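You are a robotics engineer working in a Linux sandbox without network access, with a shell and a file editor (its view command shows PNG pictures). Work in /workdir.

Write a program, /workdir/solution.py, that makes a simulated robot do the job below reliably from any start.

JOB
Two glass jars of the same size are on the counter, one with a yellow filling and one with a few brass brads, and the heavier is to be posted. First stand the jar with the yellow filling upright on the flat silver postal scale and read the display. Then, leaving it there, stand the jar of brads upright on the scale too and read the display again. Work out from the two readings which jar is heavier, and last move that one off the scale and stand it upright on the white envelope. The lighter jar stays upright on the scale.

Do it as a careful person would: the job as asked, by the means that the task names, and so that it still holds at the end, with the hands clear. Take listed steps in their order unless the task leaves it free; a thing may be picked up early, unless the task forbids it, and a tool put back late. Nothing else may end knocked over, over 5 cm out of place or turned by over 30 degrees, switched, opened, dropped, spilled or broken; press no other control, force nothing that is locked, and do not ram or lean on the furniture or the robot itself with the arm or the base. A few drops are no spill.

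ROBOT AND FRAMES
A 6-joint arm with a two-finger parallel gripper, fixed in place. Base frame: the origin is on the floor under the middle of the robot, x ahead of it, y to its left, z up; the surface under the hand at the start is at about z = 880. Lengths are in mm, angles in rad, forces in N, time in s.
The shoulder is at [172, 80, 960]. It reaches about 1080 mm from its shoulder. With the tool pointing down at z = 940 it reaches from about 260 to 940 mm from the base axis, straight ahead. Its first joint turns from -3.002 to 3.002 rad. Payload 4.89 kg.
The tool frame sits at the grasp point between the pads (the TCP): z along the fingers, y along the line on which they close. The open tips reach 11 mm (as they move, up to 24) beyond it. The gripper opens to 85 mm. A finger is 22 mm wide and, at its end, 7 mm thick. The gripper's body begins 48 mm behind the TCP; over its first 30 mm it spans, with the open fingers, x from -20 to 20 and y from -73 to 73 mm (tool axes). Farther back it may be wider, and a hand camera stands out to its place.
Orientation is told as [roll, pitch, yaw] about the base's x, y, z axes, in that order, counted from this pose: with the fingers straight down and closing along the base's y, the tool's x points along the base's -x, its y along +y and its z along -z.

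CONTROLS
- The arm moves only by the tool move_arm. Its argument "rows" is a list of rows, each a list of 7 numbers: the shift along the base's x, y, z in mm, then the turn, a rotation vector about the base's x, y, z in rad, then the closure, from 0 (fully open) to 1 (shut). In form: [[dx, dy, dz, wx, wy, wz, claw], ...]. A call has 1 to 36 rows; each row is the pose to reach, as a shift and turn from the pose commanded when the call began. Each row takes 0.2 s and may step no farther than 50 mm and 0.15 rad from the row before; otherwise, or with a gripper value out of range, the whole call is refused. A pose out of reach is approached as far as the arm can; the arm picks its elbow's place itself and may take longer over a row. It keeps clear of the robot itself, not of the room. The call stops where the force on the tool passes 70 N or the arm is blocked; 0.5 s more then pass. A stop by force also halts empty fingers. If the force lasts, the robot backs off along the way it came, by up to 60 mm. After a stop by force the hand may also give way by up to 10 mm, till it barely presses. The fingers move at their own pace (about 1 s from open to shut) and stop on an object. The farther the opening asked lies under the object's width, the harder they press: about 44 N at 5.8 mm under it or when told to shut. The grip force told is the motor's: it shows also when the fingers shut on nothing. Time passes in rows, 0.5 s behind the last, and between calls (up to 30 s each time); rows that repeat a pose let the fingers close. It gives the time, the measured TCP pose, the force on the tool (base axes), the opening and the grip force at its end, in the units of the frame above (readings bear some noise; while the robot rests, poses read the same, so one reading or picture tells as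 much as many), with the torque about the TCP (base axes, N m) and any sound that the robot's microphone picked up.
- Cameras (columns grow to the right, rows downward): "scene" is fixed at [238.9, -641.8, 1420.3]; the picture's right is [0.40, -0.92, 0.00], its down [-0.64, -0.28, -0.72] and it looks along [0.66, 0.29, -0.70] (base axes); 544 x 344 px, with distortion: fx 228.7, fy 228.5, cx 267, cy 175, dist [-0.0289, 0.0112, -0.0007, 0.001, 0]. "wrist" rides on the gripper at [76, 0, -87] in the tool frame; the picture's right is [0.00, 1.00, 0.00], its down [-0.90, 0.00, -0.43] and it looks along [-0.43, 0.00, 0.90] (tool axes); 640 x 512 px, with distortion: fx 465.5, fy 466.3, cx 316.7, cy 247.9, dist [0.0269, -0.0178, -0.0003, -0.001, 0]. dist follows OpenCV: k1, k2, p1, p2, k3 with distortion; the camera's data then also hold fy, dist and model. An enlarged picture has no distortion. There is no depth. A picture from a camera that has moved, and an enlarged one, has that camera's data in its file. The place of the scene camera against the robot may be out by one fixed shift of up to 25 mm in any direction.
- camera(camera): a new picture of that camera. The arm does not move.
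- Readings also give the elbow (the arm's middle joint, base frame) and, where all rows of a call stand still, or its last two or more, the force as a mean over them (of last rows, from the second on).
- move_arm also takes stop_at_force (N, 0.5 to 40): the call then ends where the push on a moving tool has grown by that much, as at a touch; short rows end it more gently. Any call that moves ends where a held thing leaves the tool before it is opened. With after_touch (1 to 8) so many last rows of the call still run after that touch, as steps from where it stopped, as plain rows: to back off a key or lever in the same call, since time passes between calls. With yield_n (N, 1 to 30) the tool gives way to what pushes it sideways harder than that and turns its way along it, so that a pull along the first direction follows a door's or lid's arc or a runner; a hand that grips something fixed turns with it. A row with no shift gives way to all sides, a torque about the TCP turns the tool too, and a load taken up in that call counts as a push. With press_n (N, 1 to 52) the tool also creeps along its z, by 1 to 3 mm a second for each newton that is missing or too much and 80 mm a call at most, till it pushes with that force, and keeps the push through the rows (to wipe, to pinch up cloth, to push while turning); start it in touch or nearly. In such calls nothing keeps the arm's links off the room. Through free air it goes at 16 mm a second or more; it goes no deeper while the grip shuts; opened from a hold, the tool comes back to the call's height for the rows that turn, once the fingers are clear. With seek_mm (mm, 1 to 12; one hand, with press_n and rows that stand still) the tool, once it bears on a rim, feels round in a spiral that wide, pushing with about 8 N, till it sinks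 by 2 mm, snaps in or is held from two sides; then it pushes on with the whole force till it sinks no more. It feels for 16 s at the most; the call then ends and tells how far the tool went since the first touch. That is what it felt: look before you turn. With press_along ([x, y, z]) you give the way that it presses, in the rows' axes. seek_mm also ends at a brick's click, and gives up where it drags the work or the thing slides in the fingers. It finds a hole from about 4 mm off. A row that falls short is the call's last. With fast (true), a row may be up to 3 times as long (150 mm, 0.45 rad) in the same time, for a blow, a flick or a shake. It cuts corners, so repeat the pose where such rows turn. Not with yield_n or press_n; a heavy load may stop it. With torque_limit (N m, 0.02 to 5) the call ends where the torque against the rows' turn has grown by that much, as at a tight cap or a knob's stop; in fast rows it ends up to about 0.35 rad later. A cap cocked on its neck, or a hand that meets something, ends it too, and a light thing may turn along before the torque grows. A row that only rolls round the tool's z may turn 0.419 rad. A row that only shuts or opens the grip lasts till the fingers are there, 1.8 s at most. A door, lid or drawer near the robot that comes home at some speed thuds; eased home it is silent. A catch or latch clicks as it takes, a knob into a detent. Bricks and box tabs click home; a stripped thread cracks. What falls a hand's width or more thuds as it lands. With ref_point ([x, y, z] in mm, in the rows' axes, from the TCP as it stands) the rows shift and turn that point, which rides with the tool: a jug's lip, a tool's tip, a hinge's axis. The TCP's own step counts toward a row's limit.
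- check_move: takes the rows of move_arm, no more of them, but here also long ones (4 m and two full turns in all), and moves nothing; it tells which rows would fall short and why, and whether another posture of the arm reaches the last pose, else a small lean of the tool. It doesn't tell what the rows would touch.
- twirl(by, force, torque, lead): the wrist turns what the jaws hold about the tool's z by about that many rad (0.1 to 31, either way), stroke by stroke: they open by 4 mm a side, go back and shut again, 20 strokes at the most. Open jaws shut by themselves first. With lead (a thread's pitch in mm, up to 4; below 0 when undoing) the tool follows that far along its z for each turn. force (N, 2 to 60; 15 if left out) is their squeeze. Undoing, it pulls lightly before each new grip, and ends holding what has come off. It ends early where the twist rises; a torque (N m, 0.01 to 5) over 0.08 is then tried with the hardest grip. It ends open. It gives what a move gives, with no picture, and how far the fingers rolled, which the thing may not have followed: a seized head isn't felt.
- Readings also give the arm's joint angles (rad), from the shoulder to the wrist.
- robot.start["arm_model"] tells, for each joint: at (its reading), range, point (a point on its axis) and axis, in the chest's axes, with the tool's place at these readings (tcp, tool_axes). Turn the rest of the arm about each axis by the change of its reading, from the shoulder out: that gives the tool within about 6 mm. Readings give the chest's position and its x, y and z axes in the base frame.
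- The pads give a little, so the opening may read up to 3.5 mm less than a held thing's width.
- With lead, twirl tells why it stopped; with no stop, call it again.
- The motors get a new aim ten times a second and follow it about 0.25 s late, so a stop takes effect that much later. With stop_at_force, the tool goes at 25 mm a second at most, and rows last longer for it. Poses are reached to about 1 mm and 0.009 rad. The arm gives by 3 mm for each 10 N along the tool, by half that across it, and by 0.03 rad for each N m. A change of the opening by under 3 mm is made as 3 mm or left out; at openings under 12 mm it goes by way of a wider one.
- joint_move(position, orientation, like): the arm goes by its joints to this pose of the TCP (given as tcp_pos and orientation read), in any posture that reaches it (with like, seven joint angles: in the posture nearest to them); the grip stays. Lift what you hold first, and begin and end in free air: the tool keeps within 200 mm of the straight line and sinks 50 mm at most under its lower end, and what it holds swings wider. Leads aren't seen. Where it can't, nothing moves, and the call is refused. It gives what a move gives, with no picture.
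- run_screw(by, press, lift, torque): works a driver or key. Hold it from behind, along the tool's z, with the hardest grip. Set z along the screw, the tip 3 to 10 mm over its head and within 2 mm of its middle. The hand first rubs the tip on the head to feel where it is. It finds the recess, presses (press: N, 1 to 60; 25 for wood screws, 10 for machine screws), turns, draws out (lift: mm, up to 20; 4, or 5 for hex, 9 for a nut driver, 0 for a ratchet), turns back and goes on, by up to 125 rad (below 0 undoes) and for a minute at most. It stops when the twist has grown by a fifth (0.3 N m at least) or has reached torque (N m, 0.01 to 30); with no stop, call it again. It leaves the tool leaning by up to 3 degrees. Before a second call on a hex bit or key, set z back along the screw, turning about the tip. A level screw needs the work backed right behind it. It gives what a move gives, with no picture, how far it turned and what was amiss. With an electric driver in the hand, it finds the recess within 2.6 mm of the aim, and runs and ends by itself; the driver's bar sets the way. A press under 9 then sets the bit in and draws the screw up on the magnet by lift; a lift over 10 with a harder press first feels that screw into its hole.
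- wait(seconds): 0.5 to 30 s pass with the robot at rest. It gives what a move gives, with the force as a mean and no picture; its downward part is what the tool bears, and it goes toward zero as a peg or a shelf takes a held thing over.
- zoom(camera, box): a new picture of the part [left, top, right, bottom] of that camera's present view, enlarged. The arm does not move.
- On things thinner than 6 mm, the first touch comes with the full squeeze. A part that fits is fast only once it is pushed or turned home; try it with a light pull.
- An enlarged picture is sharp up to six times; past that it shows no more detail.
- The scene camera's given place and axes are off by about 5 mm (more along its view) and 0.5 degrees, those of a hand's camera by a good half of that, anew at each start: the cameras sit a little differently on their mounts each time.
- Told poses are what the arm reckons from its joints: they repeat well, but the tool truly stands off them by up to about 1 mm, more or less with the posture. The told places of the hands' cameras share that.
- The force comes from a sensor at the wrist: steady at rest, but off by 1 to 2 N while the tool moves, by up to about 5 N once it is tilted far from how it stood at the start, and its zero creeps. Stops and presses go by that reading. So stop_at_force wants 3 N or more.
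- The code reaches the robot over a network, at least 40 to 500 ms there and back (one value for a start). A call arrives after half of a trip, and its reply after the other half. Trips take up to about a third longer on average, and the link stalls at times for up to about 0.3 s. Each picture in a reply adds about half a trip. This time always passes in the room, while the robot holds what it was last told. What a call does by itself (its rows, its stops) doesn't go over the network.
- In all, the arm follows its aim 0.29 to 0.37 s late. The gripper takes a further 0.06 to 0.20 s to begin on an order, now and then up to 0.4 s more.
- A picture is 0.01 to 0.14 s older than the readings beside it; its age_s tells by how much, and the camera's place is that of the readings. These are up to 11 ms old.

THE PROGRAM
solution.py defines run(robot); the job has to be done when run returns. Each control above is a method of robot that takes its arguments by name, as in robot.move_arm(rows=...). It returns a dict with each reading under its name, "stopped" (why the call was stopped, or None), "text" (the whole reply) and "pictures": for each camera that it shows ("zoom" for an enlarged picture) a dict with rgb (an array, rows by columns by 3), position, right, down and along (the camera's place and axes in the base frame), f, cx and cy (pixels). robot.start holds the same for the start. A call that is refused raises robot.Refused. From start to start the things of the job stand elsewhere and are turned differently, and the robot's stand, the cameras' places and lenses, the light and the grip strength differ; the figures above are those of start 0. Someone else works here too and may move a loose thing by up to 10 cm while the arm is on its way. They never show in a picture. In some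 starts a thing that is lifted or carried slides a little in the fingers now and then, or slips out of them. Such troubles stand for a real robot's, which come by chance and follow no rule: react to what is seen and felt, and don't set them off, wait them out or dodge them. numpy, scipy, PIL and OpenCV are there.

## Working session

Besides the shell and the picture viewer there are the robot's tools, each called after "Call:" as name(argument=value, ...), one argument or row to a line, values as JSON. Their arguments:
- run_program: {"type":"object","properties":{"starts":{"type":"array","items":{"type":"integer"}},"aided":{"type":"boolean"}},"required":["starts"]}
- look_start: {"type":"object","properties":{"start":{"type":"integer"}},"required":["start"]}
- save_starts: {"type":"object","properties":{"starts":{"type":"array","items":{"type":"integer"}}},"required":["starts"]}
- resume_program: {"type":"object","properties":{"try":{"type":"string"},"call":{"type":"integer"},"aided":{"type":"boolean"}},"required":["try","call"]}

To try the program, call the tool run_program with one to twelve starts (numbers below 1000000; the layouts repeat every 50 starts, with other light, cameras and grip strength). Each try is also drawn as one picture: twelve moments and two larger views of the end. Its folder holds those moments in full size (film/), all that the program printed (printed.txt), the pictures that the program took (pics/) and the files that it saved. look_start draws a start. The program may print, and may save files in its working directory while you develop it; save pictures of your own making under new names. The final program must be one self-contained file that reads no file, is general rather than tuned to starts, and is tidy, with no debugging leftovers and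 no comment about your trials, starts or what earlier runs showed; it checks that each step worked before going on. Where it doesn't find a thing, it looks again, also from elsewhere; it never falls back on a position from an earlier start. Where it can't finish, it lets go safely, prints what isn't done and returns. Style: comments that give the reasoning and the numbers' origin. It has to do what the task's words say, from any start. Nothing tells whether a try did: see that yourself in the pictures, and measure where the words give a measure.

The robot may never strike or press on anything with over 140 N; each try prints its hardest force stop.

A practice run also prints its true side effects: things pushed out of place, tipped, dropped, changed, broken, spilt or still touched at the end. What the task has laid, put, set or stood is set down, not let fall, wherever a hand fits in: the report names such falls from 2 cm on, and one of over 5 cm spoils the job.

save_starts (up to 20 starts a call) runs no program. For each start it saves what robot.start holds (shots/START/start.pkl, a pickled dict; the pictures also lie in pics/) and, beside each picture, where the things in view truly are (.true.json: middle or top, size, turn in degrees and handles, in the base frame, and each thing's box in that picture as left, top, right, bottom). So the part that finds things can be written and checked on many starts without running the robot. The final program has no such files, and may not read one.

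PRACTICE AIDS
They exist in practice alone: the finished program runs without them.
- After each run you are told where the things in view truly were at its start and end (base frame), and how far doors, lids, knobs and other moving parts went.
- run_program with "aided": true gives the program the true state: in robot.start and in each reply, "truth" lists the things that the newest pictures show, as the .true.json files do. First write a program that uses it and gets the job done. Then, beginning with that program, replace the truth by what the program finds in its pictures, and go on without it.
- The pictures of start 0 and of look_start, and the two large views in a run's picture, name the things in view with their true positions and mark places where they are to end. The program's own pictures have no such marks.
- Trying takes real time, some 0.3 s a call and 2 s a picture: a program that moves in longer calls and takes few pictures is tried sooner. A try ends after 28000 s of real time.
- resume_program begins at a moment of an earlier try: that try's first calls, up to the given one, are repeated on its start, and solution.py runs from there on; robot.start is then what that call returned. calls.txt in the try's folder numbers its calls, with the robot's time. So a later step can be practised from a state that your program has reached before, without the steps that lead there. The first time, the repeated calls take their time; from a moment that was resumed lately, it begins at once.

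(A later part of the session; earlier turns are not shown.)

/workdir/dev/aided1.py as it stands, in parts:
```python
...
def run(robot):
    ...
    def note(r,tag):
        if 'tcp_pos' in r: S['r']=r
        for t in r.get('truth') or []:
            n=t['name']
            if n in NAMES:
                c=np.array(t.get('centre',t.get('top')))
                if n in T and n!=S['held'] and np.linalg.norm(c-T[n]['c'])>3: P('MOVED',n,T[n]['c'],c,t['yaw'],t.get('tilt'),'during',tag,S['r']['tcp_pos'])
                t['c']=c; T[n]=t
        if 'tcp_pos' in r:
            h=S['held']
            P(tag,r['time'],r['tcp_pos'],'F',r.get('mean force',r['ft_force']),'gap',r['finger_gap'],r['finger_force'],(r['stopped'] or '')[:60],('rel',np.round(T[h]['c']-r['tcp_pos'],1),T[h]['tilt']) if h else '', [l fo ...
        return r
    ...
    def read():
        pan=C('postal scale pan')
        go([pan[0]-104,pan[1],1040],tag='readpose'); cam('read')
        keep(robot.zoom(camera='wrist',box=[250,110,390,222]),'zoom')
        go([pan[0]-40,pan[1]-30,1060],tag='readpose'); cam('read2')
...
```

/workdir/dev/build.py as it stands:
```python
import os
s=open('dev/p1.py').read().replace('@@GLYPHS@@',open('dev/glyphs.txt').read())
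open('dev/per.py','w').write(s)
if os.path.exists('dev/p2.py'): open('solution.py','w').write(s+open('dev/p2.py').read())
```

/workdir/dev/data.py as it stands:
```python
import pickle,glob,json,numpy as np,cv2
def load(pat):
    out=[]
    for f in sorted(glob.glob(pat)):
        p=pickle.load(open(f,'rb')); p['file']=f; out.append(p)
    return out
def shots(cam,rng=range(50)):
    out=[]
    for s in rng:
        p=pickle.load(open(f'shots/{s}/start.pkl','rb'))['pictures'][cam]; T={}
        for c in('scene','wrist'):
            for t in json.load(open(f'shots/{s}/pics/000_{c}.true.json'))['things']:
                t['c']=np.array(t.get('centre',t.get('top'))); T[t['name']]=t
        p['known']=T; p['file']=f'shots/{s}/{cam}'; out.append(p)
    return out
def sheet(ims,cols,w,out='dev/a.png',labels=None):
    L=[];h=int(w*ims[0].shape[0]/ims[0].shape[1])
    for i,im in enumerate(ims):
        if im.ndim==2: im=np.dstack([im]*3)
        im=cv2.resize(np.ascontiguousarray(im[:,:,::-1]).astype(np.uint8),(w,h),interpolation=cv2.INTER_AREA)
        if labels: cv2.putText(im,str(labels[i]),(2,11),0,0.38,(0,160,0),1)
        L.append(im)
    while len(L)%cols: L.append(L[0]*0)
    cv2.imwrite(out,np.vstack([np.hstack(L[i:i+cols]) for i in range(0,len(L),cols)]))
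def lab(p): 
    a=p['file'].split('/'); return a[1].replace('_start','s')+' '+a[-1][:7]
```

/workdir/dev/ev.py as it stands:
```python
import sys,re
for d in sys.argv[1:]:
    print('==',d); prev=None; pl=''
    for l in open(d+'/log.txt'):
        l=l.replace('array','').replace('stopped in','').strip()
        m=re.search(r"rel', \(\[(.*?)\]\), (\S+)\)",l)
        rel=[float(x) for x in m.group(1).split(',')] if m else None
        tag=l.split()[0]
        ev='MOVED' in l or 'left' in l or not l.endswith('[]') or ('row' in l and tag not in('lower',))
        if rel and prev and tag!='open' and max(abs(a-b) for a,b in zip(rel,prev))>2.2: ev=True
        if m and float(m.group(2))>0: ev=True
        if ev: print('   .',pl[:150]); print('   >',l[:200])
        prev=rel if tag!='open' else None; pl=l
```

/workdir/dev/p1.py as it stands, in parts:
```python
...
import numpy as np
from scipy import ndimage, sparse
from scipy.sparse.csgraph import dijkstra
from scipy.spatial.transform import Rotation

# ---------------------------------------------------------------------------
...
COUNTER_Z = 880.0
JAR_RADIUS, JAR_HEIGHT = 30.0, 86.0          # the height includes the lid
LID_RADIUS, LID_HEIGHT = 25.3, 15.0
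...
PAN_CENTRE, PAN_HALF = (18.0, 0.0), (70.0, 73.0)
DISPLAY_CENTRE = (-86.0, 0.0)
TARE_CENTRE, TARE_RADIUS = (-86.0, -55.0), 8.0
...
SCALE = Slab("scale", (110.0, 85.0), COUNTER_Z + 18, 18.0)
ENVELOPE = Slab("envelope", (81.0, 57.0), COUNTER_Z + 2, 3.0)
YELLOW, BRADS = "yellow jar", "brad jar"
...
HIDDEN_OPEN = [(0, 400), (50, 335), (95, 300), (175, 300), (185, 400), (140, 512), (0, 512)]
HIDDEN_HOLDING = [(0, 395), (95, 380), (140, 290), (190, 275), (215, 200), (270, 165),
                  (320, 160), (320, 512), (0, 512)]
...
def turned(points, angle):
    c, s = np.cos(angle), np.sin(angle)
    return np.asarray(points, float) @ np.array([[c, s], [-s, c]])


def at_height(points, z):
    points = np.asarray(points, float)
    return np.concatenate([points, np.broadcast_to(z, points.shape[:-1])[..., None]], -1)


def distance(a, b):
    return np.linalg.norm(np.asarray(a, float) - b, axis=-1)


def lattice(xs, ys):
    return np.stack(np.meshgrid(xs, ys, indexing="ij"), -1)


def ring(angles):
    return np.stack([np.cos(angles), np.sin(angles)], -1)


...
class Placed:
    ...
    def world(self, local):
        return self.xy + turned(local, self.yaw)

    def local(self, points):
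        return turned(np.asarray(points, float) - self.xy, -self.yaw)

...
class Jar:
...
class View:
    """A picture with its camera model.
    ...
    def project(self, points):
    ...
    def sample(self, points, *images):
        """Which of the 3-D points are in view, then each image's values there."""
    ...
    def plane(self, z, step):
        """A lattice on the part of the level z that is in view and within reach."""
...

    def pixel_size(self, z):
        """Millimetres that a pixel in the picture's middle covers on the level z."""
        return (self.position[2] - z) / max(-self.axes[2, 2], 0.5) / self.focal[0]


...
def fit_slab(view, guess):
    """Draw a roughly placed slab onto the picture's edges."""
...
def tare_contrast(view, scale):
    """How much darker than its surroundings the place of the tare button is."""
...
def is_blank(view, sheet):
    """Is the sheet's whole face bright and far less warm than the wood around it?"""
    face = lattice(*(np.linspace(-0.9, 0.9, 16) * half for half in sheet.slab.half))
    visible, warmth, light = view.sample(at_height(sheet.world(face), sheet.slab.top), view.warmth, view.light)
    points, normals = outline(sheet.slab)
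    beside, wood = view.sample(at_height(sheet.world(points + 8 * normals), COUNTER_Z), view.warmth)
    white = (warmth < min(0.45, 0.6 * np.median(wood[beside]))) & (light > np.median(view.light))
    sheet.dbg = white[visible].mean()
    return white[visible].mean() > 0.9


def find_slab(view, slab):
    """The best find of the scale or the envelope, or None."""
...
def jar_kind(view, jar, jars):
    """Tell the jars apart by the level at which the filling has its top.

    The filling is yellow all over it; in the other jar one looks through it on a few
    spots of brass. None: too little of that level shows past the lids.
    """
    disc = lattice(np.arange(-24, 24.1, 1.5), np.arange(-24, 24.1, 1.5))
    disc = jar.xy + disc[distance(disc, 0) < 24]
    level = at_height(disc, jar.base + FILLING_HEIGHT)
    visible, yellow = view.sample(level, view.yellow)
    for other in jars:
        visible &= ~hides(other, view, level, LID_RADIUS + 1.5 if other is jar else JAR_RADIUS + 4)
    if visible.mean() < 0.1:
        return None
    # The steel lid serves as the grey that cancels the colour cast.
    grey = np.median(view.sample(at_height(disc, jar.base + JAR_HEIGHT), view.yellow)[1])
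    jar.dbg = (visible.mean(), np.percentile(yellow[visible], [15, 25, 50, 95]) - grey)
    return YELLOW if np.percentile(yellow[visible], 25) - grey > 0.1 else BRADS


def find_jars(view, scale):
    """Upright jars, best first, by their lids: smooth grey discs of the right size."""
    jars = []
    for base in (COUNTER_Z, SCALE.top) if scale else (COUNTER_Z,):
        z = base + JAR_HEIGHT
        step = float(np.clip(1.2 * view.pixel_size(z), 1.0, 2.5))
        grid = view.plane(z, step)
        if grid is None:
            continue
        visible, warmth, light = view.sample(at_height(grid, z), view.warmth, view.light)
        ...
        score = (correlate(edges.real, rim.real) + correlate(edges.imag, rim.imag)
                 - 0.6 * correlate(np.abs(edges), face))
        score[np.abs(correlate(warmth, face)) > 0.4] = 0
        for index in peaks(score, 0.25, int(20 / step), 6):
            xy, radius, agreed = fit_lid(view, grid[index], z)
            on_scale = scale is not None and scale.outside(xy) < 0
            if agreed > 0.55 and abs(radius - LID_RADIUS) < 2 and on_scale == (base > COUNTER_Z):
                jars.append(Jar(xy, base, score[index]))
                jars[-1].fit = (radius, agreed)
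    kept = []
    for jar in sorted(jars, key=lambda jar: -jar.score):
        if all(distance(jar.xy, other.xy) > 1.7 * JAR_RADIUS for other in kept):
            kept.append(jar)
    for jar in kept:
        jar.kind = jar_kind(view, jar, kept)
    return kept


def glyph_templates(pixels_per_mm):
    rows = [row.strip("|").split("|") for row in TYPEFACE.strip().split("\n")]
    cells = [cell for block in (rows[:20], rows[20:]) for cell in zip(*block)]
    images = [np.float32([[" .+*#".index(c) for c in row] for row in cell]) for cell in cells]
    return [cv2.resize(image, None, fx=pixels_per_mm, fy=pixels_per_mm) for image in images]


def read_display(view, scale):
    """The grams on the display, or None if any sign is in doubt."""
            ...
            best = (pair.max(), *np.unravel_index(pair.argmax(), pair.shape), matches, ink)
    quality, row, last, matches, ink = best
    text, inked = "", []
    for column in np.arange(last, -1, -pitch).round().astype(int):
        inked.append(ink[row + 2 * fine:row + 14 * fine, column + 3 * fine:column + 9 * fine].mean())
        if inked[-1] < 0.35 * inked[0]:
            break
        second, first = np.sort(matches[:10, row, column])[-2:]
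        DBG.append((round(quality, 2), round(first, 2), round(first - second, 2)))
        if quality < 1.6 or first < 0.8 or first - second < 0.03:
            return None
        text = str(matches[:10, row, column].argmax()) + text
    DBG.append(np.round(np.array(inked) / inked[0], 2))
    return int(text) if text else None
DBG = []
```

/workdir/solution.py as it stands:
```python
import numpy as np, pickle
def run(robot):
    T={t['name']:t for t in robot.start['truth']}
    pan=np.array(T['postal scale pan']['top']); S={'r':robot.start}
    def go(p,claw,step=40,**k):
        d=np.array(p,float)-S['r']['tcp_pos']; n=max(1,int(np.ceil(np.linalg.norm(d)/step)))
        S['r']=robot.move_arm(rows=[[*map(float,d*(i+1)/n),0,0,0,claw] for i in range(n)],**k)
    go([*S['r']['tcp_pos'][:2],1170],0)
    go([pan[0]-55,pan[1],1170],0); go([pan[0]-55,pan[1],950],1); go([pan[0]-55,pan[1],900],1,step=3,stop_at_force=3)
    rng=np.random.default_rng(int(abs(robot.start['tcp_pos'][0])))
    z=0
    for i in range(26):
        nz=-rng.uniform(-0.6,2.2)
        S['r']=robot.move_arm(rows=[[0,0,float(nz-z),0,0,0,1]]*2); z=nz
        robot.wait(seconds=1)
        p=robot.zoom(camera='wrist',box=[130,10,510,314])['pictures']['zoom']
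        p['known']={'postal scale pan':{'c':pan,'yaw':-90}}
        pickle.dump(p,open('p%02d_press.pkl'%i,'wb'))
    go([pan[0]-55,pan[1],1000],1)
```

```bash
cd /workdir; python dev/ev.py runs/008_start1 runs/008_start2 | grep -v lower | cut -c1-175 | head -50; python dev/ev.py runs/008_start0 | head -16 | cut -c1-175; echo; sed -n 1,32p runs/008_start5/log.txt | sed 's/array//' | cut -c1-170
```

```text
== runs/008_start1
   . lift 49.2 [420.4, -460.2, 939.5] F [-0.19, 0.06, -1.57] gap 59.6 30.9  ('rel', ([ -0.4,   0.2, -10.5]), 0) []
   > carry 53.6 [496.5, -439.2, 940.5] F [1.0, 0.4, -0.3] gap 59.6 31.6  row 4: the force on the tool changed by as much a ('rel', ([ -4.5,   0.2, -18.5]), 0) []
   . wait 55.0 [496.0, -439.4, 940.5] F [1.04, 0.72, -0.01] gap 59.6 30.9  ('rel', ([ -5. ,   0.4, -19.5]), 0) []
   > setdown 56.1 [496.0, -439.4, 940.5] F [0.7, 0.3, 0.7] gap 59.6 31.0  row 3: the force on the tool changed by as much a ('rel', ([ -5. ,   0.4, -19.5]), 0) []
   . lift 100.1 [552.0, -293.9, 957.5] F [-0.19, 0.12, -1.82] gap 59.6 31.3  ('rel', ([  0. ,  -0.1, -10.5]), 0) []
   > carry 102.6 [551.7, -325.2, 959.0] F [-0.4, -0.5, 3.1] gap 59.6 31.6  row 2: the force on the tool changed by as much a ('rel', ([  0.3,   0.2, -20. ]), 0) []
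   . wait 104.0 [551.7, -325.1, 959.0] F [-0.24, -0.61, 2.96] gap 59.6 32.1  ('rel', ([  0.3,   0.1, -20. ]), 0) []
   > setdown 105.1 [551.7, -325.1, 959.0] F [0.0, -0.2, 1.2] gap 59.6 31.7  row 3: the force on the tool changed by as much a ('rel', ([  0.3,   0.1, -20. ]), 0) []
== runs/008_start2
   . lift 14.9 [550.3, -410.6, 940.2] F [-0.09, 0.08, -1.29] gap 59.7 31.6  ('rel', ([ -0.3,  -0.4, -11.2]), 0) []
   > carry 17.1 [558.1, -375.0, 940.5] F [-0.7, -0.5, 0.7] gap 59.7 31.5  ('rel', ([ -1.1,   0. , -18.5]), 0) []
   . carry 17.1 [558.1, -375.0, 940.5] F [-0.7, -0.5, 0.7] gap 59.7 31.5  ('rel', ([ -1.1,   0. , -18.5]), 0) []
   > carry 19.4 [558.2, -374.5, 958.8] F [0.0, 0.2, 3.3] gap 52.3 28.4  ('rel', ([ -2.2,  -0.5, -37.8]), 0) []
   . wait 20.6 [558.2, -374.6, 958.8] F [-0.1, 0.17, 3.28] gap 52.3 28.5  ('rel', ([ -2.2,  -0.4, -37.8]), 0) []
   > setdown 21.7 [558.2, -374.6, 959.1] F [0.2, -0.2, 2.3] gap 51.9 28.2  row 3: the force on the tool changed by as much a ('rel', ([ -2.2,  -0.4, -38.1]), 0) []
   . carry 40.4 [558.1, -285.4, 957.5] F [0.3, 0.3, -1.3] gap 59.7 31.7  ('rel', ([  0.9,  -0.6, -11.5]), 0) []
   > carry 43.3 [596.3, -260.9, 958.6] F [0.8, 0.5, -0.1] gap 59.7 31.0  row 3: the force on the tool changed by as much a ('rel', ([ -3.3,  -0.1, -18.6]), 0) []
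   . wait 44.6 [596.3, -261.1, 958.6] F [0.51, 0.59, -0.06] gap 59.7 30.6  ('rel', ([ -3.3,  -0.9, -18.6]), 0) []
   > setdown 45.6 [596.5, -261.9, 958.5] F [0.0, 0.1, 0.8] gap 59.7 31.3  row 2: the force on the tool changed by as much a ('rel', ([ -3.5,  -0.1, -18.5]), 0) []
   . lift 79.0 [420.3, -410.2, 940.6] F [0.36, 0.12, -1.32] gap 59.7 32.0  ('rel', ([ -0.3,  -0.8, -11.6]), 0) []
   > carry 82.5 [478.5, -394.5, 940.6] F [0.8, 1.1, 1.3] gap 59.7 31.1  row 4: the force on the tool changed by as much a ('rel', ([ -4.5,  -0.5, -18.6]), 0) []
   . wait 83.8 [478.4, -395.0, 940.8] F [0.69, 0.79, 2.47] gap 59.7 32.0  ('rel', ([ -5.4,   0. , -19.8]), 0) []
   > setdown 84.9 [478.4, -394.9, 940.8] F [0.5, 0.2, 1.4] gap 59.7 31.5  row 3: the force on the tool changed by as much a ('rel', ([ -5.4,  -0.1, -19.8]), 0) []
== runs/008_start0
   . lift 15.4 [550.5, -410.4, 939.5] F [-0.84, 0.47, -2.63] gap 59.5 43.4  ('rel', ([ -0.5,  -0.6, -10.5]), 0) []
   > carry 17.9 [556.6, -380.5, 941.5] F [0.2, 0.5, -0.3] gap 60.2 43.4  row 2: the force on the tool changed by as much a ('rel', ([ -0.6,  -0.5, -19.5]), 0) []
   . wait 19.3 [556.6, -380.5, 941.5] F [0.33, 0.92, -0.11] gap 60.2 43.4  ('rel', ([ -0.6,  -0.5, -19.5]), 0) []
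   > setdown 20.4 [556.6, -380.5, 941.5] F [0.3, 0.4, -0.2] gap 60.2 43.8  row 2: the force on the tool changed by as much a ('rel', ([ -0.6,  -0.5, -19.5]), 0) []
   . lift 96.2 [551.9, -244.8, 958.2] F [0.22, 0.54, -2.24] gap 59.5 42.9  ('rel', ([  0.1,  -0.2, -11.2]), 0) []
   > carry 101.4 [552.1, -343.8, 958.7] F [0.1, 0.5, -0.1] gap 60.2 42.9  row 5: the force on the tool changed by as much a ('rel', ([ -1.1,  -0.2, -19.7]), 0) []
   . wait 102.8 [552.1, -343.8, 958.7] F [-0.12, 0.19, -0.43] gap 60.2 42.9  ('rel', ([ -1.1,  -0.2, -19.7]), 0) []
   > setdown 103.9 [552.1, -343.8, 958.7] F [0.3, 0.2, -0.3] gap 60.2 43.2  row 2: the force on the tool changed by as much a ('rel', ([ -1.1,  -0.2, -18.7]), 0) []
   . setdown 103.9 [552.1, -343.8, 958.7] F [0.3, 0.2, -0.3] gap 60.2 43.2  row 2: the force on the tool changed by as much a ('rel', ([ -1.1,  -0.2, -18.7
   > open 105.6 [552.1, -343.9, 958.7] F [0.11, -0.1, -0.65] gap 85.1 0.3  ('rel', ([ -1.1,  -8.1, -23.7]), 14) []
   . open 105.6 [552.1, -343.9, 958.7] F [0.11, -0.1, -0.65] gap 85.1 0.3  ('rel', ([ -1.1,  -8.1, -23.7]), 14) []
   > MOVED brad jar [ 551. -352.  935.] [ 552. -412.  911.] -9.0 90 during up [551.6, -343.5, 1022.9]
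   . up 106.7 [551.6, -343.5, 1022.9] F [0.3, 0.3, -0.8] gap 85.1 0.1   []
   > MOVED brad jar [ 552. -412.  911.] [ 558. -411.  909.] -2.0 90 during above [551.7, -352.1, 1023.1]
   . above 109.8 [558.7, -412.4, 1006.5] F [0.3, 0.3, -0.6] gap 85.1 0.1   []

start 0.0 [490.8, -31.8, 1162.3] F [0.0, 0.0, 0.0] gap 85.2 0.1   []
rise 1.6 [490.7, -32.0, 1169.8] F [-0.5, -0.2, -0.3] gap 85.2 0.1   []
over 4.2 [529.7, -370.3, 1169.9] F [-0.4, -0.1, -0.2] gap 85.2 0.0   []
over 6.2 [529.8, -559.5, 1150.2] F [0.3, -0.4, -0.4] gap 85.2 0.0   []
up 7.4 [530.6, -559.4, 1150.4] F [-0.4, 0.2, -0.1] gap 85.2 0.0   []
above 9.2 [599.2, -459.5, 1014.6] F [-0.1, -0.2, 0.2] gap 85.2 0.0   []
down 13.5 [600.2, -460.8, 932.1] F [-0.1, -0.2, 0.1] gap 85.2 0.0   []
shut 15.7 [600.2, -460.6, 932.2] F [-0.45, 0.34, 0.37] gap 59.5 28.8   []
lift 17.4 [600.4, -460.7, 940.0] F [-0.15, 0.29, -2.06] gap 59.5 28.4  ('rel', ([ -0.4,  -0.3, -11. ]), 0) []
carry 19.9 [608.3, -425.2, 940.4] F [-0.4, 0.2, -1.8] gap 59.5 28.3  ('rel', ([ -0.3,   0.2, -10.4]), 0) []
carry 21.7 [607.5, -424.3, 957.3] F [-0.6, 0.5, -2.1] gap 59.5 28.7  ('rel', ([  0.5,   0.3, -10.3]), 0) []
carry 26.3 [608.0, -335.8, 958.2] F [-0.3, -0.3, -1.4] gap 59.5 28.5  ('rel', ([  0. ,  -0.2, -10.2]), 0) []
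carry 30.4 [673.7, -294.9, 957.7] F [-0.9, -0.2, -1.7] gap 59.5 28.4  ('rel', ([  0.3,  -0.1, -10.7]), 0) []
lower 32.8 [674.1, -295.1, 950.0] F [-0.1, -0.3, 0.5] gap 59.5 28.5 stopped in row 6: the force on the tool changed by as much a ('rel', ([ -0.1,   0.1, -10. ]), 0) []
open 34.6 [674.1, -295.1, 950.0] F [-0.55, 0.15, 0.41] gap 85.2 0.0  ('rel', ([ -0.1,   0.1, -11. ]), 0) []
up 36.0 [674.0, -294.8, 1033.7] F [-0.6, -0.2, -0.4] gap 85.2 0.0   []
readpose 37.8 [534.1, -294.8, 1039.2] F [0.1, 0.5, 0.1] gap 85.2 0.1   []
readpose 39.4 [598.3, -325.1, 1059.6] F [-0.1, 0.2, -0.1] gap 85.2 0.1   []
up 40.6 [597.7, -325.1, 1060.0] F [-0.8, 0.1, -0.4] gap 85.2 0.1   []
above 42.4 [469.5, -460.0, 1015.2] F [-0.5, -0.2, 0.0] gap 85.2 0.0   []
down 46.7 [470.7, -460.0, 932.1] F [-0.4, 0.0, -0.2] gap 85.2 0.1   []
shut 49.1 [470.7, -460.1, 932.3] F [-0.21, -0.03, 0.27] gap 59.5 28.4   []
lift 50.9 [470.9, -460.1, 940.3] F [-0.45, 0.1, -1.64] gap 59.5 28.2  ('rel', ([ -0.9,   0.1, -11.3]), 0) []
carry 57.4 [602.0, -424.9, 939.5] F [-0.5, 0.0, -1.9] gap 59.5 28.6  ('rel', ([  0. ,  -0.1, -10.5]), 0) []
carry 59.1 [602.0, -424.9, 958.2] F [-0.4, 0.7, -2.4] gap 59.5 29.2  ('rel', ([  0. ,  -0.1, -11.2]), 0) []
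carry 65.3 [602.2, -295.4, 958.3] F [-0.5, -0.2, -1.9] gap 59.5 28.5  ('rel', ([ -1.2,   0.4, -11.3]), 0) []
lower 67.6 [601.7, -295.5, 950.5] F [-0.4, 0.2, 0.2] gap 59.5 28.1 stopped in row 7: the force on the tool changed by as much a ('rel', ([ -0.7,   0.5, -11.5]), 0) []
open 69.4 [601.7, -295.5, 950.5] F [-0.3, 0.3, 0.22] gap 85.2 0.1  ('rel', ([ -0.7,   0.5, -11.5]), 0) []
up 70.8 [602.2, -295.7, 1033.5] F [-0.6, 0.0, -0.5] gap 85.2 0.0   []
readpose 72.2 [533.5, -294.4, 1039.6] F [-0.3, 0.2, 0.0] gap 85.2 0.2   []
readpose 73.9 [598.6, -324.7, 1059.4] F [-0.6, 0.5, -0.2] gap 85.2 0.0   []
up 75.1 [598.3, -324.7, 1059.6] F [-0.5, 0.2, -0.2] gap 85.2 0.0   []Traceback (most recent call last):
  File "/workdir/dev/ev.py", line 12, in <module>
    if ev: print('   .',pl[:150]); print('   >',l[:200])
                                   ~~~~~^^^^^^^^^^^^^^^^
BrokenPipeError: [Errno 32] Broken pipe
```

```bash
cd /workdir; cat > /tmp/a.py <<'E'
import sys; sys.path.insert(0,'dev')
from data import *
S=shots('scene')
st=pickle.load(open('shots/0/start.pkl','rb'))
print([ (j['range']) for j in st['arm_model']['joints']] if 'joints' in st['arm_model'] else st['arm_model'].keys()); print(st.keys())
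T=np.array([pickle.load(open(f'shots/{s}/start.pkl','rb'))['tcp_pos'] for s in range(50)]); print(T.min(0),T.max(0))
K=S[0]['known']; b=K['bell jar']['c']
for n,t in K.items(): print(n,(t['c']-[b[0],b[1],880]).round(),t.get('size'),t.get('yaw'))
E=np.array([p['known']['envelope']['c']-p['known']['bell jar']['c'] for p in S if 'envelope' in p['known'] and 'bell jar' in p['known']]); print(E.min(0),E.max(0))
print(set(p['known']['postal scale pan']['yaw'] for p in S if 'postal scale pan' in p['known']))
sheet([S[i]['rgb'] for i in (0,7,21,33)],2,760)
E
python /tmp/a.py
```

```text
dict_keys(['at', 'range', 'point', 'axis', 'slides', 'tcp', 'tool_axes'])
dict_keys(['stopped', 'text', 'time', 'tcp_pos', 'orientation', 'ft_force', 'wrist_torque', 'finger_gap', 'finger_force', 'joint angles', 'elbow', 'chest position', 'chest axes', 'pictures', 'arm_model'])
[  17.5 -566.2 1087. ] [ 572.8   34.7 1193.9]
bell jar [ 0.  0. 41.] [60.0, 60.0, 83.0] 90.0
postal scale pan [ 38. 165.  18.] [146.0, 140.0] -90.0
brad jar [-130.    0.   41.] [60.0, 60.0, 83.0] 90.0
envelope [ -23. -174.    1.] [114.0, 162.0, 2.0] 68.0
lid [ 0.  0. 79.] [51.0, 51.0, 15.0] 90.0
postal scale tare button [-66. 110.  19.] None None
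brass brad [-139.  -10.   12.] [11.0, 11.0, 16.0] 28.0
postal scale [ 20. 165.   9.] [170.0, 220.0, 18.0] -90.0
wax pellet [106.  -5.   8.] [14.0, 14.0, 9.0] 108.0
card sleeve [-130.  360.    3.] [100.0, 150.0, 6.0] 180.0
[-140. -188.  -40.] [  10. -110.  -40.]
{-90.0}
```

View /workdir/dev/a.png

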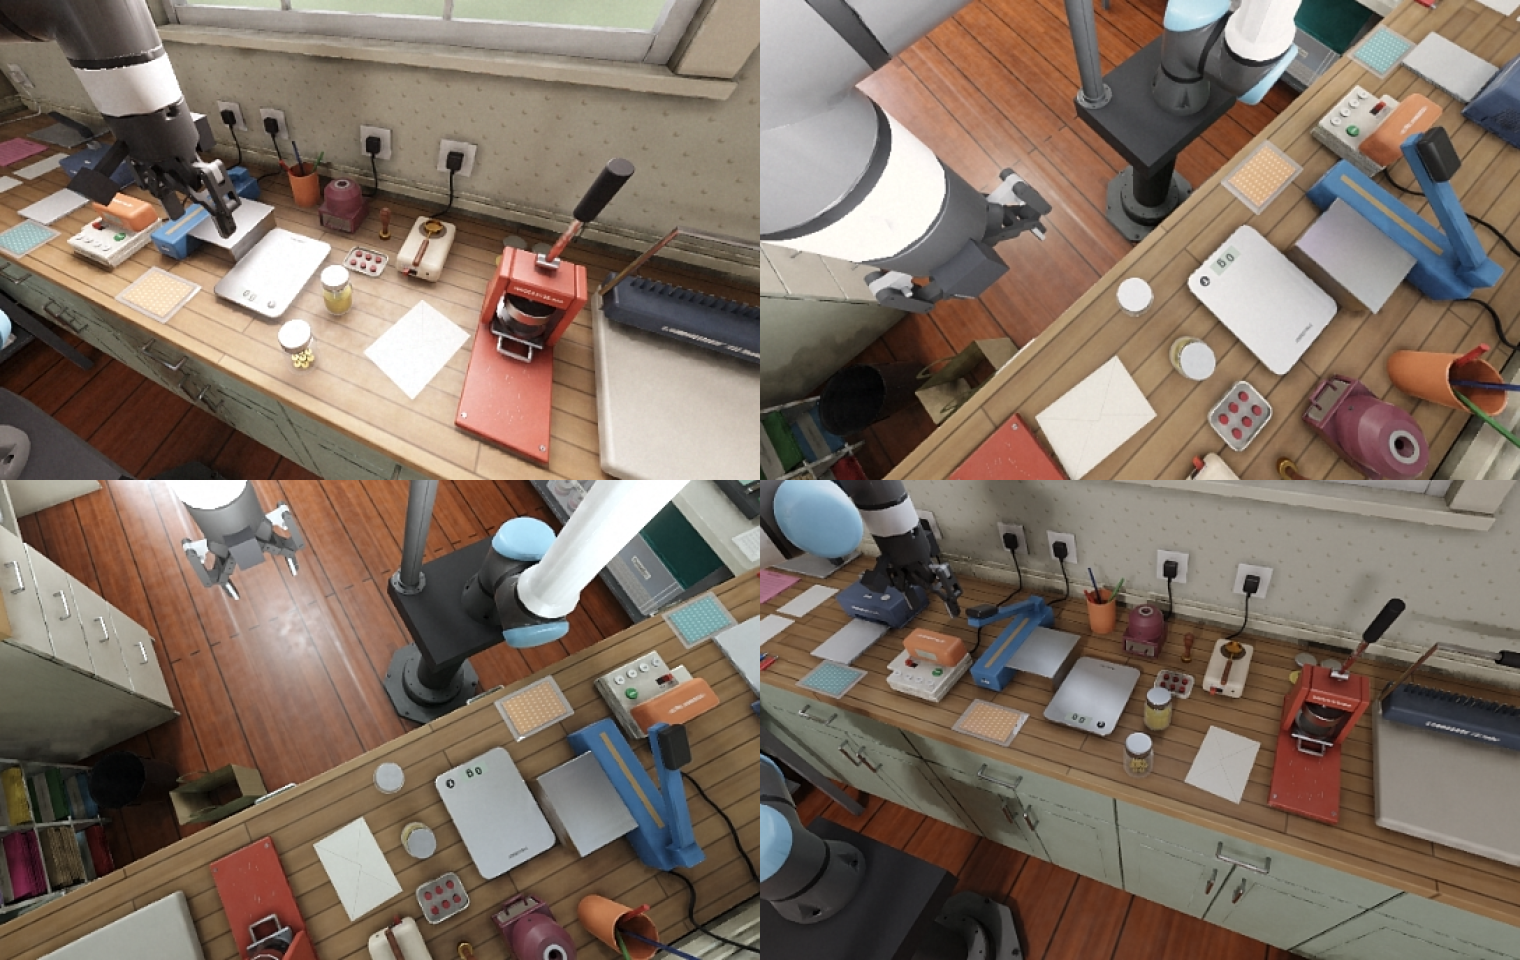

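```bash
cd /workdir; python - <<'E'
import pickle
st=pickle.load(open('shots/0/start.pkl','rb')); print(st['arm_model']['range'])
s=open('dev/p1.py').read()
s=s.replace('''from scipy import ndimage, sparse
from scipy.sparse.csgraph import dijkstra
from scipy.spatial.transform import Rotation
''','''from scipy import ndimage
from scipy.spatial import cKDTree
from scipy.spatial.transform import Rotation
''')
s=s.replace('''    def pixel_size(self, z):''','''    def blot_out(self, jar):
        """Take the pixels that show this jar out of use."""
        rim = jar.xy + (JAR_RADIUS + 4) * ring(np.linspace(0, 2 * np.pi, 24))
        pixels = self.project([at_height(rim, jar.base + height) for height in (0, JAR_HEIGHT)])
        cv2.fillConvexPoly(self.usable, cv2.convexHull(pixels.reshape(-1, 2).astype(np.int32)), 0)

    def pixel_size(self, z):''')
s=s.replace("    sheet.dbg = white[visible].mean()\n","").replace("    jar.dbg = (visible.mean(), np.percentile(yellow[visible], [15, 25, 50, 95]) - grey)\n","").replace("                jars[-1].fit = (radius, agreed)\n","")
s=s.replace("        DBG.append((round(quality, 2), round(first, 2), round(first - second, 2)))\n","").replace("    DBG.append(np.round(np.array(inked) / inked[0], 2))\n","").replace("DBG = []\n","")
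s=s.replace('''def find_jars(view, scale):
    """Upright jars, best first, by their lids: smooth grey discs of the right size."""''','''def find_jars(view, scale, known=()):
    """Upright jars, best first, by their lids: smooth grey discs of the right size.

    Known jars count as being in the way even where their lids are out of view.
    """''')
s=s.replace('''    for jar in kept:
        jar.kind = jar_kind(view, jar, kept)
''','''    for jar in kept:
        others = [other for other in known if distance(other.xy, jar.xy) > JAR_RADIUS]
        jar.kind = jar_kind(view, jar, kept + others)
''')
s=s.replace('''def glyph_templates(''','''def find_clutter(view, slabs):
    """Points of the counter's level that show neither bare wood nor one of the slabs."""
    grid = view.plane(COUNTER_Z, 4.0)
    visible, warmth, yellow = view.sample(at_height(grid, COUNTER_Z), view.warmth, view.yellow)
    gap = np.min([slab.outside(grid) for slab in slabs], axis=0)
    wood = visible & (gap > 12) & (gap < 40)      # mostly bare: it gives the wood's colour
    odd = np.hypot(warmth - np.median(warmth[wood]), yellow - np.median(yellow[wood])) > 0.3
    # Opening drops the joints between the planks and other streaks under 12 mm.
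    return grid[ndimage.binary_opening(odd & visible & (gap > 12), np.ones((3, 3)))]


def glyph_templates(''')
open('dev/p1.py','w').write(s)
E
cat > dev/p2.py <<'E'


# ---------------------------------------------------------------------------
# Moving
# ---------------------------------------------------------------------------
OPEN, SHUT = 0.0, 1.0
GRIP_HEIGHT = 52.0      # TCP over a jar's base: pads on the glass, lid clear of the linkage
HOVER_HEIGHT = 135.0    # the finger tips (24 mm at most) then pass 25 mm over the lids
CLEARANCE = 8.0         # jars are carried this low, so that one that slips stays upright
SURVEY_Z = 1290.0       # over the tallest machine's lever; the picture spans some 700 mm
FINGERS_HALF = (14.0, 66.0)     # what the fingers take up at the height of a lid
MARGIN = 10.0           # room wanted around the jar and the fingers
# Two places on the pan, 79 mm apart. The first jar goes to the back, so the second need not
# pass it; they stand in a row across the line on which the fingers close.
PLACES = {YELLOW: np.add(PAN_CENTRE, (35, 18)), BRADS: np.add(PAN_CENTRE, (-35, -18))}


class Setback(Exception):
    """A step went wrong; it can be tried again after a fresh look."""


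class Failure(Exception):
    """The job can't go on."""


class Arm:
    """The arm, with its fingers always straight down."""

    def __init__(self, robot):
        self.robot, self.state = robot, robot.start
        self.claw, self.yaw = OPEN, robot.start["orientation"][2]
        self.camera_error = None        # level part of it, in axes that turn with the hand

    @property
    def position(self):
        return np.array(self.state["tcp_pos"], float)

    @property
    def load(self):
        """Downward force on the hand; its zero creeps, so only changes count."""
        return -self.state.get("mean force", self.state["ft_force"])[2]

    def grips_glass(self):
        """The pads give by up to 3.5 mm; a grip on the lid alone reads 9 mm less."""
        return -4 < self.state["finger_gap"] - 2 * JAR_RADIUS < 2

    def move(self, goal, yaw=None, step=40.0, guard=None):
        """Go straight to the goal; a guard (N) stops at a touch. True if nothing stopped it."""
        self.yaw = self.yaw if yaw is None else yaw
        shift = goal - self.position
        turn = (Rotation.from_euler("z", self.yaw)
                * Rotation.from_euler("xyz", self.state["orientation"]).inv()).as_rotvec()
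        count = int(np.clip(np.ceil(max(np.linalg.norm(shift) / step, np.linalg.norm(turn) / 0.12)), 1, 32))
        rows = [[*(shift * share).tolist(), *(turn * share).tolist(), self.claw]
                for share in np.arange(1, count + 1) / count]
        if guard is None:
            self.state = self.robot.move_arm(rows=rows)
        else:       # rows at rest make the reply hold a mean force
            self.state = self.robot.move_arm(rows=rows + rows[-1:] * 4, stop_at_force=guard)
        return not self.state["stopped"]

    def travel(self, goal, yaw):
        """Take the empty hand up, across and down."""
        top = max(self.position[2], goal[2])
        for point, heading in ((at_height(self.position[:2], top), self.yaw),
                               (at_height(goal[:2], top), yaw), (goal, yaw)):
            if (distance(point, self.position) > 2 or heading != self.yaw) and not self.move(point, heading):
                raise Setback(f"the arm was stopped on its way ({self.state['stopped']})")

    def set_claw(self, claw):
        self.claw = claw
        self.state = self.robot.move_arm(rows=[[0.0] * 6 + [claw]] * 3)

    def look(self):
        picture = self.robot.camera(camera="wrist")["pictures"]["wrist"]
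        view = View(picture, HIDDEN_OPEN if self.claw == OPEN else HIDDEN_HOLDING)
        if self.camera_error is not None:
            view.position[:2] -= turned(self.camera_error, self.yaw)
        return view


def best_way(start, goal, crowding):
    """Cost and bend of the best way with one bend; crowded stretches count as longer."""
    span = np.arange(-150, 151, 15)
    offsets = lattice(span, span).reshape(-1, 2)
    bends = (start + goal) / 2 + offsets
    share = np.linspace(0, 1, 25)[:, None, None]
    cost = 1e-3 * distance(offsets, 0)      # of equal ways, the one with its bend halfway
    for end in (start, goal):
        cost = cost + distance(bends, end) * (1 + crowding(bends + share * (end - bends)).mean(0))
    return cost.min(), bends[cost.argmin()]


def other_than(kind):
    return BRADS if kind == YELLOW else YELLOW


# ---------------------------------------------------------------------------
# The job
# ---------------------------------------------------------------------------
class Job:
    def __init__(self, robot):
        self.arm = Arm(robot)
        self.slabs, self.jars, self.clutter = {}, {}, None
        self.least_load = None          # under this, the jar no longer hangs in the hand
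        self.step = "finding the things"
        # The fixed camera is too coarse to work from, but it tells where to look first.
        hint = find_slab(View(robot.start["pictures"]["scene"]), SCALE)
        self.middle = hint.xy if hint else np.array([550.0, self.arm.position[1]])

    @property
    def scale(self):
        return self.slabs[SCALE]

    @property
    def square_yaw(self):
        """The hand's yaw at which the fingers close across the scale."""
        return (self.scale.yaw + np.pi / 2) % np.pi - np.pi / 2

    # ---- Looking ----------------------------------------------------------
    def name_jars(self, finds):
        """Which find is which jar? None while that is in doubt.

        A jar that stands where it was last seen from close by keeps its name.
        """
        def evidence(find, kind):
            stayed = kind in self.jars and distance(find.xy, self.jars[kind].xy) < 20
            return 3 * stayed + (find.kind == kind) - (find.kind == other_than(kind))

        pairs = sorted(((evidence(a, YELLOW) + evidence(b, BRADS) + 0.1 * (a.score + b.score), a, b)
                        for a in finds for b in finds if a is not b), key=lambda pair: -pair[0])
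        if pairs and pairs[0][0] > 1:
            return {YELLOW: pairs[0][1], BRADS: pairs[0][2]}
        return None

    def survey(self):
        """Find all four things afresh from high up, from more and more places if need be."""
        slabs, finds, clutter = {}, [], [[1e4, 1e4]]
        for offset in ((0, 0), (0, -120), (0, 150), (-90, 0), (90, 0), (0, -350), (0, 400), (0, 800)):
            # The camera looks ahead: it has the middle in plain view from 110 mm short of it.
            self.arm.travel(at_height(self.middle - (110, 0) + offset, SURVEY_Z), 0.0)
            view = self.arm.look()
            slabs[SCALE] = find_slab(view, SCALE) or slabs.get(SCALE)
            seen = find_jars(view, slabs[SCALE] or self.slabs.get(SCALE))
            for jar in seen:
                view.blot_out(jar)
            finds = seen + [old for old in finds if all(distance(old.xy, jar.xy) > JAR_RADIUS for jar in seen)]
            slabs[ENVELOPE] = find_slab(view, ENVELOPE) or slabs.get(ENVELOPE)
            found = [slab for slab in slabs.values() if slab]
            jars = self.name_jars(finds)
            if found:
                self.middle = np.mean([slab.xy for slab in found], axis=0)
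            if len(found) == 2 and jars:
                self.slabs, self.jars = slabs, jars
                self.clutter = cKDTree(np.concatenate([clutter, find_clutter(view, found)]))
                return
        missing = [slab.name for slab in slabs if not slabs[slab]] + ([] if jars else ["two upright jars"])
        raise Failure(f"I can't find the {' or the '.join(missing)}")

    def sight(self, kind, yaw):
        """Hover over a jar and measure its place from there."""
        jar = self.jars[kind]
        self.arm.travel(at_height(jar.xy, jar.base + HOVER_HEIGHT), yaw)
        finds = find_jars(self.arm.look(), self.scale, [self.jars[other_than(kind)]])
        near = [find for find in finds if distance(find.xy, jar.xy) < JAR_RADIUS]
        if not near:
            raise Setback(f"the {kind} is no longer where it was")
        if near[0].kind == other_than(kind):
            self.jars = {kind: self.jars[other_than(kind)], other_than(kind): near[0]}
            raise Setback("from close by, this is the other jar")
        self.jars[kind] = near[0]
        return near[0].xy

    def calibrate(self, kind):
        """The camera's seat errs by millimetres. That error turns with the hand; a lid stays."""
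        ahead, aside = self.sight(kind, 0.0), self.sight(kind, -np.pi / 2)
        error = np.linalg.solve(turned(np.eye(2), -np.pi / 2).T - np.eye(2), aside - ahead)
        if distance(error, 0) > 14:
            raise Setback(f"the {kind} moved between two pictures")
        self.arm.camera_error = error
        print("camera error", error.round(1))
        for thing in (*self.slabs.values(), self.jars[other_than(kind)]):
            thing.xy = thing.xy - error
        self.jars[kind].xy = ahead - error

    def confirm_scale(self):
        """With a jar in the hand, check and refine the scale's place on the edges in view."""
        view = self.arm.look()
        for jar in self.jars.values():
            view.blot_out(jar)
        fit = fit_slab(view, self.scale)
        print("confirm", round(fit.seen, 2), round(fit.agreed, 2), (fit.xy - self.scale.xy).round(1), round(fit.yaw - self.scale.yaw, 3), tare_contrast(view, fit))
        if fit.seen > 0.05 and fit.agreed < 0.5:
            raise Setback("the scale is no longer where it was")

    def weigh(self):
        """Read the display until two pictures from different places agree."""
        readings = []
        for offset, height in (((0, 0), 142), ((60, -30), 162), ((30, 30), 162), ((0, -40), 190)) * 2:
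            over = self.scale.world(np.add(DISPLAY_CENTRE, offset))
            self.arm.travel(at_height(over, SCALE.top + height), self.square_yaw)
            grams = read_display(self.arm.look(), self.scale)
            if grams is not None and grams in readings:
                return grams
            readings.append(grams)
        raise Setback("I can't read the display")

    # ---- Planning ---------------------------------------------------------
    def room_for_hand(self, points, kind, yaw):
        """Gap between the other jar and this one, with the fingers on it, at these points."""
        offset = turned(self.jars[other_than(kind)].xy - points, -yaw)
        to_fingers = distance(np.maximum(np.abs(offset) - FINGERS_HALF, 0), 0)
        return np.minimum(to_fingers, distance(offset, 0) - JAR_RADIUS) - JAR_RADIUS

    def crowding(self, kind, on_scale):
        """A function that tells how many mm of the wanted room are lacking at points."""
        def lack(points):
            room = [self.room_for_hand(points, kind, yaw) for yaw in (self.arm.yaw, self.square_yaw)]
            if on_scale:
                room.append(distance(self.scale.local(points), TARE_CENTRE) - TARE_RADIUS - JAR_RADIUS)
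                room.append(-self.scale.outside(points) - JAR_RADIUS / 2)
            else:
                room.append(self.scale.outside(points) - JAR_RADIUS)
                room.append(self.clutter.query(points, distance_upper_bound=100)[0] - JAR_RADIUS)
            return np.maximum(MARGIN - np.min(room, axis=0), 0)
        return lack

    def best_crossing(self, kind, counter_end, scale_end):
        """Where to cross the scale's edge: a point beside the scale and one on it.

        Only the sides will do: there the fingers keep a slipped jar from tilting off the edge.
        """
        crossings = [[self.scale.world((x, side * (SCALE.half[1] + out))) for out in (JAR_RADIUS + MARGIN, -JAR_RADIUS)]
                     for side in (-1, 1) for x in np.linspace(-0.6, 0.6, 8) * PAN_HALF[0] + PAN_CENTRE[0]]
        return min(crossings, key=lambda ends: best_way(counter_end, ends[0], self.crowding(kind, False))[0]
                   + best_way(ends[1], scale_end, self.crowding(kind, True))[0])

    # ---- Handling ---------------------------------------------------------
    def pick_up(self, kind):
        arm = self.arm
        if arm.camera_error is None:
            self.calibrate(kind)
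        # The least turn of the hand that keeps the fingers off the other jar.
        yaw = max(self.square_yaw + np.radians([0, -30, 30, -60, 60, -90]),
                  key=lambda yaw: min(self.room_for_hand(self.jars[kind].xy, kind, yaw), 5))
        # The camera's error was measured for a lid right under the hand.
        if not any(distance(self.sight(kind, yaw), arm.position[:2]) < 8 for _ in range(3)):
            raise Setback(f"the {kind} does not stand still")
        jar = self.jars[kind]
        if not arm.move(at_height(jar.xy, jar.base + GRIP_HEIGHT), guard=6):
            raise Setback("the fingers met something on their way down")
        empty = arm.load
        arm.set_claw(SHUT)
        if not arm.grips_glass():
            raise Setback(f"the fingers missed the {kind}")
        self.least_load = empty + 0.6       # a jar weighs well over 1 N
        self.shift(kind, jar.xy, jar.base)
        self.least_load = (empty + arm.load) / 2

    def shift(self, kind, xy, level, yaw=None):
        """Move the held jar, just over that level, and check that it still hangs in the hand."""
        arm = self.arm
        arrived = arm.move(at_height(xy, level + CLEARANCE + GRIP_HEIGHT), yaw, step=25, guard=5)
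        self.jars[kind].xy = arm.position[:2]
        print("shift", arm.position, round(arm.load - self.least_load, 2), arm.state["finger_gap"], arm.state["stopped"])
        if not (arrived and arm.grips_glass() and arm.load > self.least_load):
            raise Setback(f"the {kind} slipped or met something")

    def follow(self, kind, goal, level):
        start = self.jars[kind].xy
        bend = best_way(start, goal, self.crowding(kind, level == SCALE.top))[1]
        if distance(bend, (start + goal) / 2) > 1:
            self.shift(kind, bend, level)
        self.shift(kind, goal, level)

    def carry(self, kind, slab):
        """Carry the held jar to its place on the slab, at each level as low as it can go."""
        jar = self.jars[kind]
        goal = self.scale.world(PLACES[kind]) if slab is SCALE else self.slabs[slab].xy
        if slab is SCALE and jar.base != SCALE.top:
            beside, upon = self.best_crossing(kind, jar.xy, goal)
            self.follow(kind, beside, COUNTER_Z)
            if abs(self.arm.yaw - self.square_yaw) > 0.1:
                self.shift(kind, beside, COUNTER_Z, self.square_yaw)
            self.confirm_scale()
            self.shift(kind, beside, SCALE.top)
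            self.shift(kind, upon, SCALE.top)
            self.confirm_scale()
        elif slab is not SCALE and jar.base == SCALE.top:
            beside, upon = self.best_crossing(kind, goal, jar.xy)
            self.follow(kind, upon, SCALE.top)
            self.shift(kind, beside, SCALE.top, self.square_yaw)
            self.shift(kind, beside, slab.top)
        self.follow(kind, goal, slab.top)

    def leave_edge(self):
        """A jar let go on the scale's edge would topple: first slide it onto or off the scale."""
        arm, scale = self.arm, self.scale
        x, y = scale.local(arm.position[:2])
        outside = scale.outside(arm.position[:2])
        if not -JAR_RADIUS / 2 < outside < JAR_RADIUS + 3:
            return
        onto, off = (scale.world((x, np.sign(y) * (SCALE.half[1] + out))) for out in (-JAR_RADIUS, JAR_RADIUS + MARGIN))
        # A jar that has sunk to its lid, or barely overlaps, is not up on the scale.
        ways = (onto, off) if arm.grips_glass() and outside < JAR_RADIUS - 5 else (off,)
        for xy in ways:
            if arm.move(at_height(xy, arm.position[2] + 1), step=10, guard=8):
                return

    def put_down(self, kind):
        """Lower the jar until something bears it, open, and lift the hand clear."""
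        arm = self.arm
        if arm.state["finger_gap"] > LID_RADIUS:
            self.leave_edge()
            xy = arm.position[:2]
            level = SCALE.top if self.scale.outside(xy) < 0 else COUNTER_Z
            # 4 mm of overtravel make sure of the touch. A stop in mid air is only sensor noise.
            for _ in range(3):
                arm.move(at_height(xy, level + GRIP_HEIGHT - 4), step=2, guard=3.5)
                print("lower", arm.position, arm.load, arm.state["stopped"])
                if arm.position[2] < level + GRIP_HEIGHT + 3 or arm.load < self.least_load:
                    break
            self.jars[kind] = Jar(xy, level)
        arm.set_claw(OPEN)
        arm.move(at_height(arm.position[:2], SCALE.top + HOVER_HEIGHT))

    def stands_on(self, kind, slab):
        jar = self.jars[kind]
        if slab is SCALE:       # with its base on the pan, bar 5 mm for the measuring error
            room = PAN_HALF - np.abs(self.scale.local(jar.xy) - PAN_CENTRE)
            return room.min() > JAR_RADIUS - 5
        return self.slabs[slab].outside(jar.xy) < -JAR_RADIUS - 5

    def arrange(self, layout):
        """Stand each jar on its slab, in that order, and return the display's reading then.

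        Every round begins with a look, so it also checks the round before and
        notices what someone else has moved.
        """
        for _ in range(20):
            try:
                self.survey()
                kind = next((kind for kind in layout if not self.stands_on(kind, layout[kind])), None)
                if kind is None:
                    return self.weigh()
                try:
                    self.pick_up(kind)
                    self.carry(kind, layout[kind])
                finally:
                    if self.arm.claw == SHUT:
                        self.put_down(kind)
            except Setback as setback:
                print(f"Once more: {setback}.")
        raise Failure("it keeps going wrong")

    def do(self):
        self.step = "weighing the yellow jar"
        first = self.arrange({YELLOW: SCALE})
        self.step = "weighing both jars"
        second = self.arrange({YELLOW: SCALE, BRADS: SCALE})
        grams = {YELLOW: first, BRADS: second - first}
        heavier = max(grams, key=grams.get)
        lighter = other_than(heavier)
        print(f"The display read {first} g, then {second} g: the {heavier} is the heavier "
              f"({grams[heavier]} g against {grams[lighter]} g).")
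        self.step = f"standing the {heavier} on the envelope"
        last = self.arrange({lighter: SCALE, heavier: ENVELOPE})
        print(f"Done: the {heavier} is on the envelope; the scale shows {last} g.")


def run(robot):
    job = Job(robot)
    try:
        job.do()
    except (Failure, robot.Refused) as trouble:
        print(f"Not done: {job.step}, and what follows it, because {trouble}.")
    job.arm.move(at_height(job.arm.position[:2], SURVEY_Z))
E
python dev/build.py; python -c "import ast;ast.parse(open('/workdir/solution.py').read())"; python -m pyflakes solution.py 2>/dev/null
```

```text
[[-2.96706, 2.96706], [-1.65806, 1.95477], [0.0, 0.0], [0.03491, 2.86234], [-1.15192, 4.76475], [-2.96706, 2.96706], [-3.05433, 3.05433]]
```

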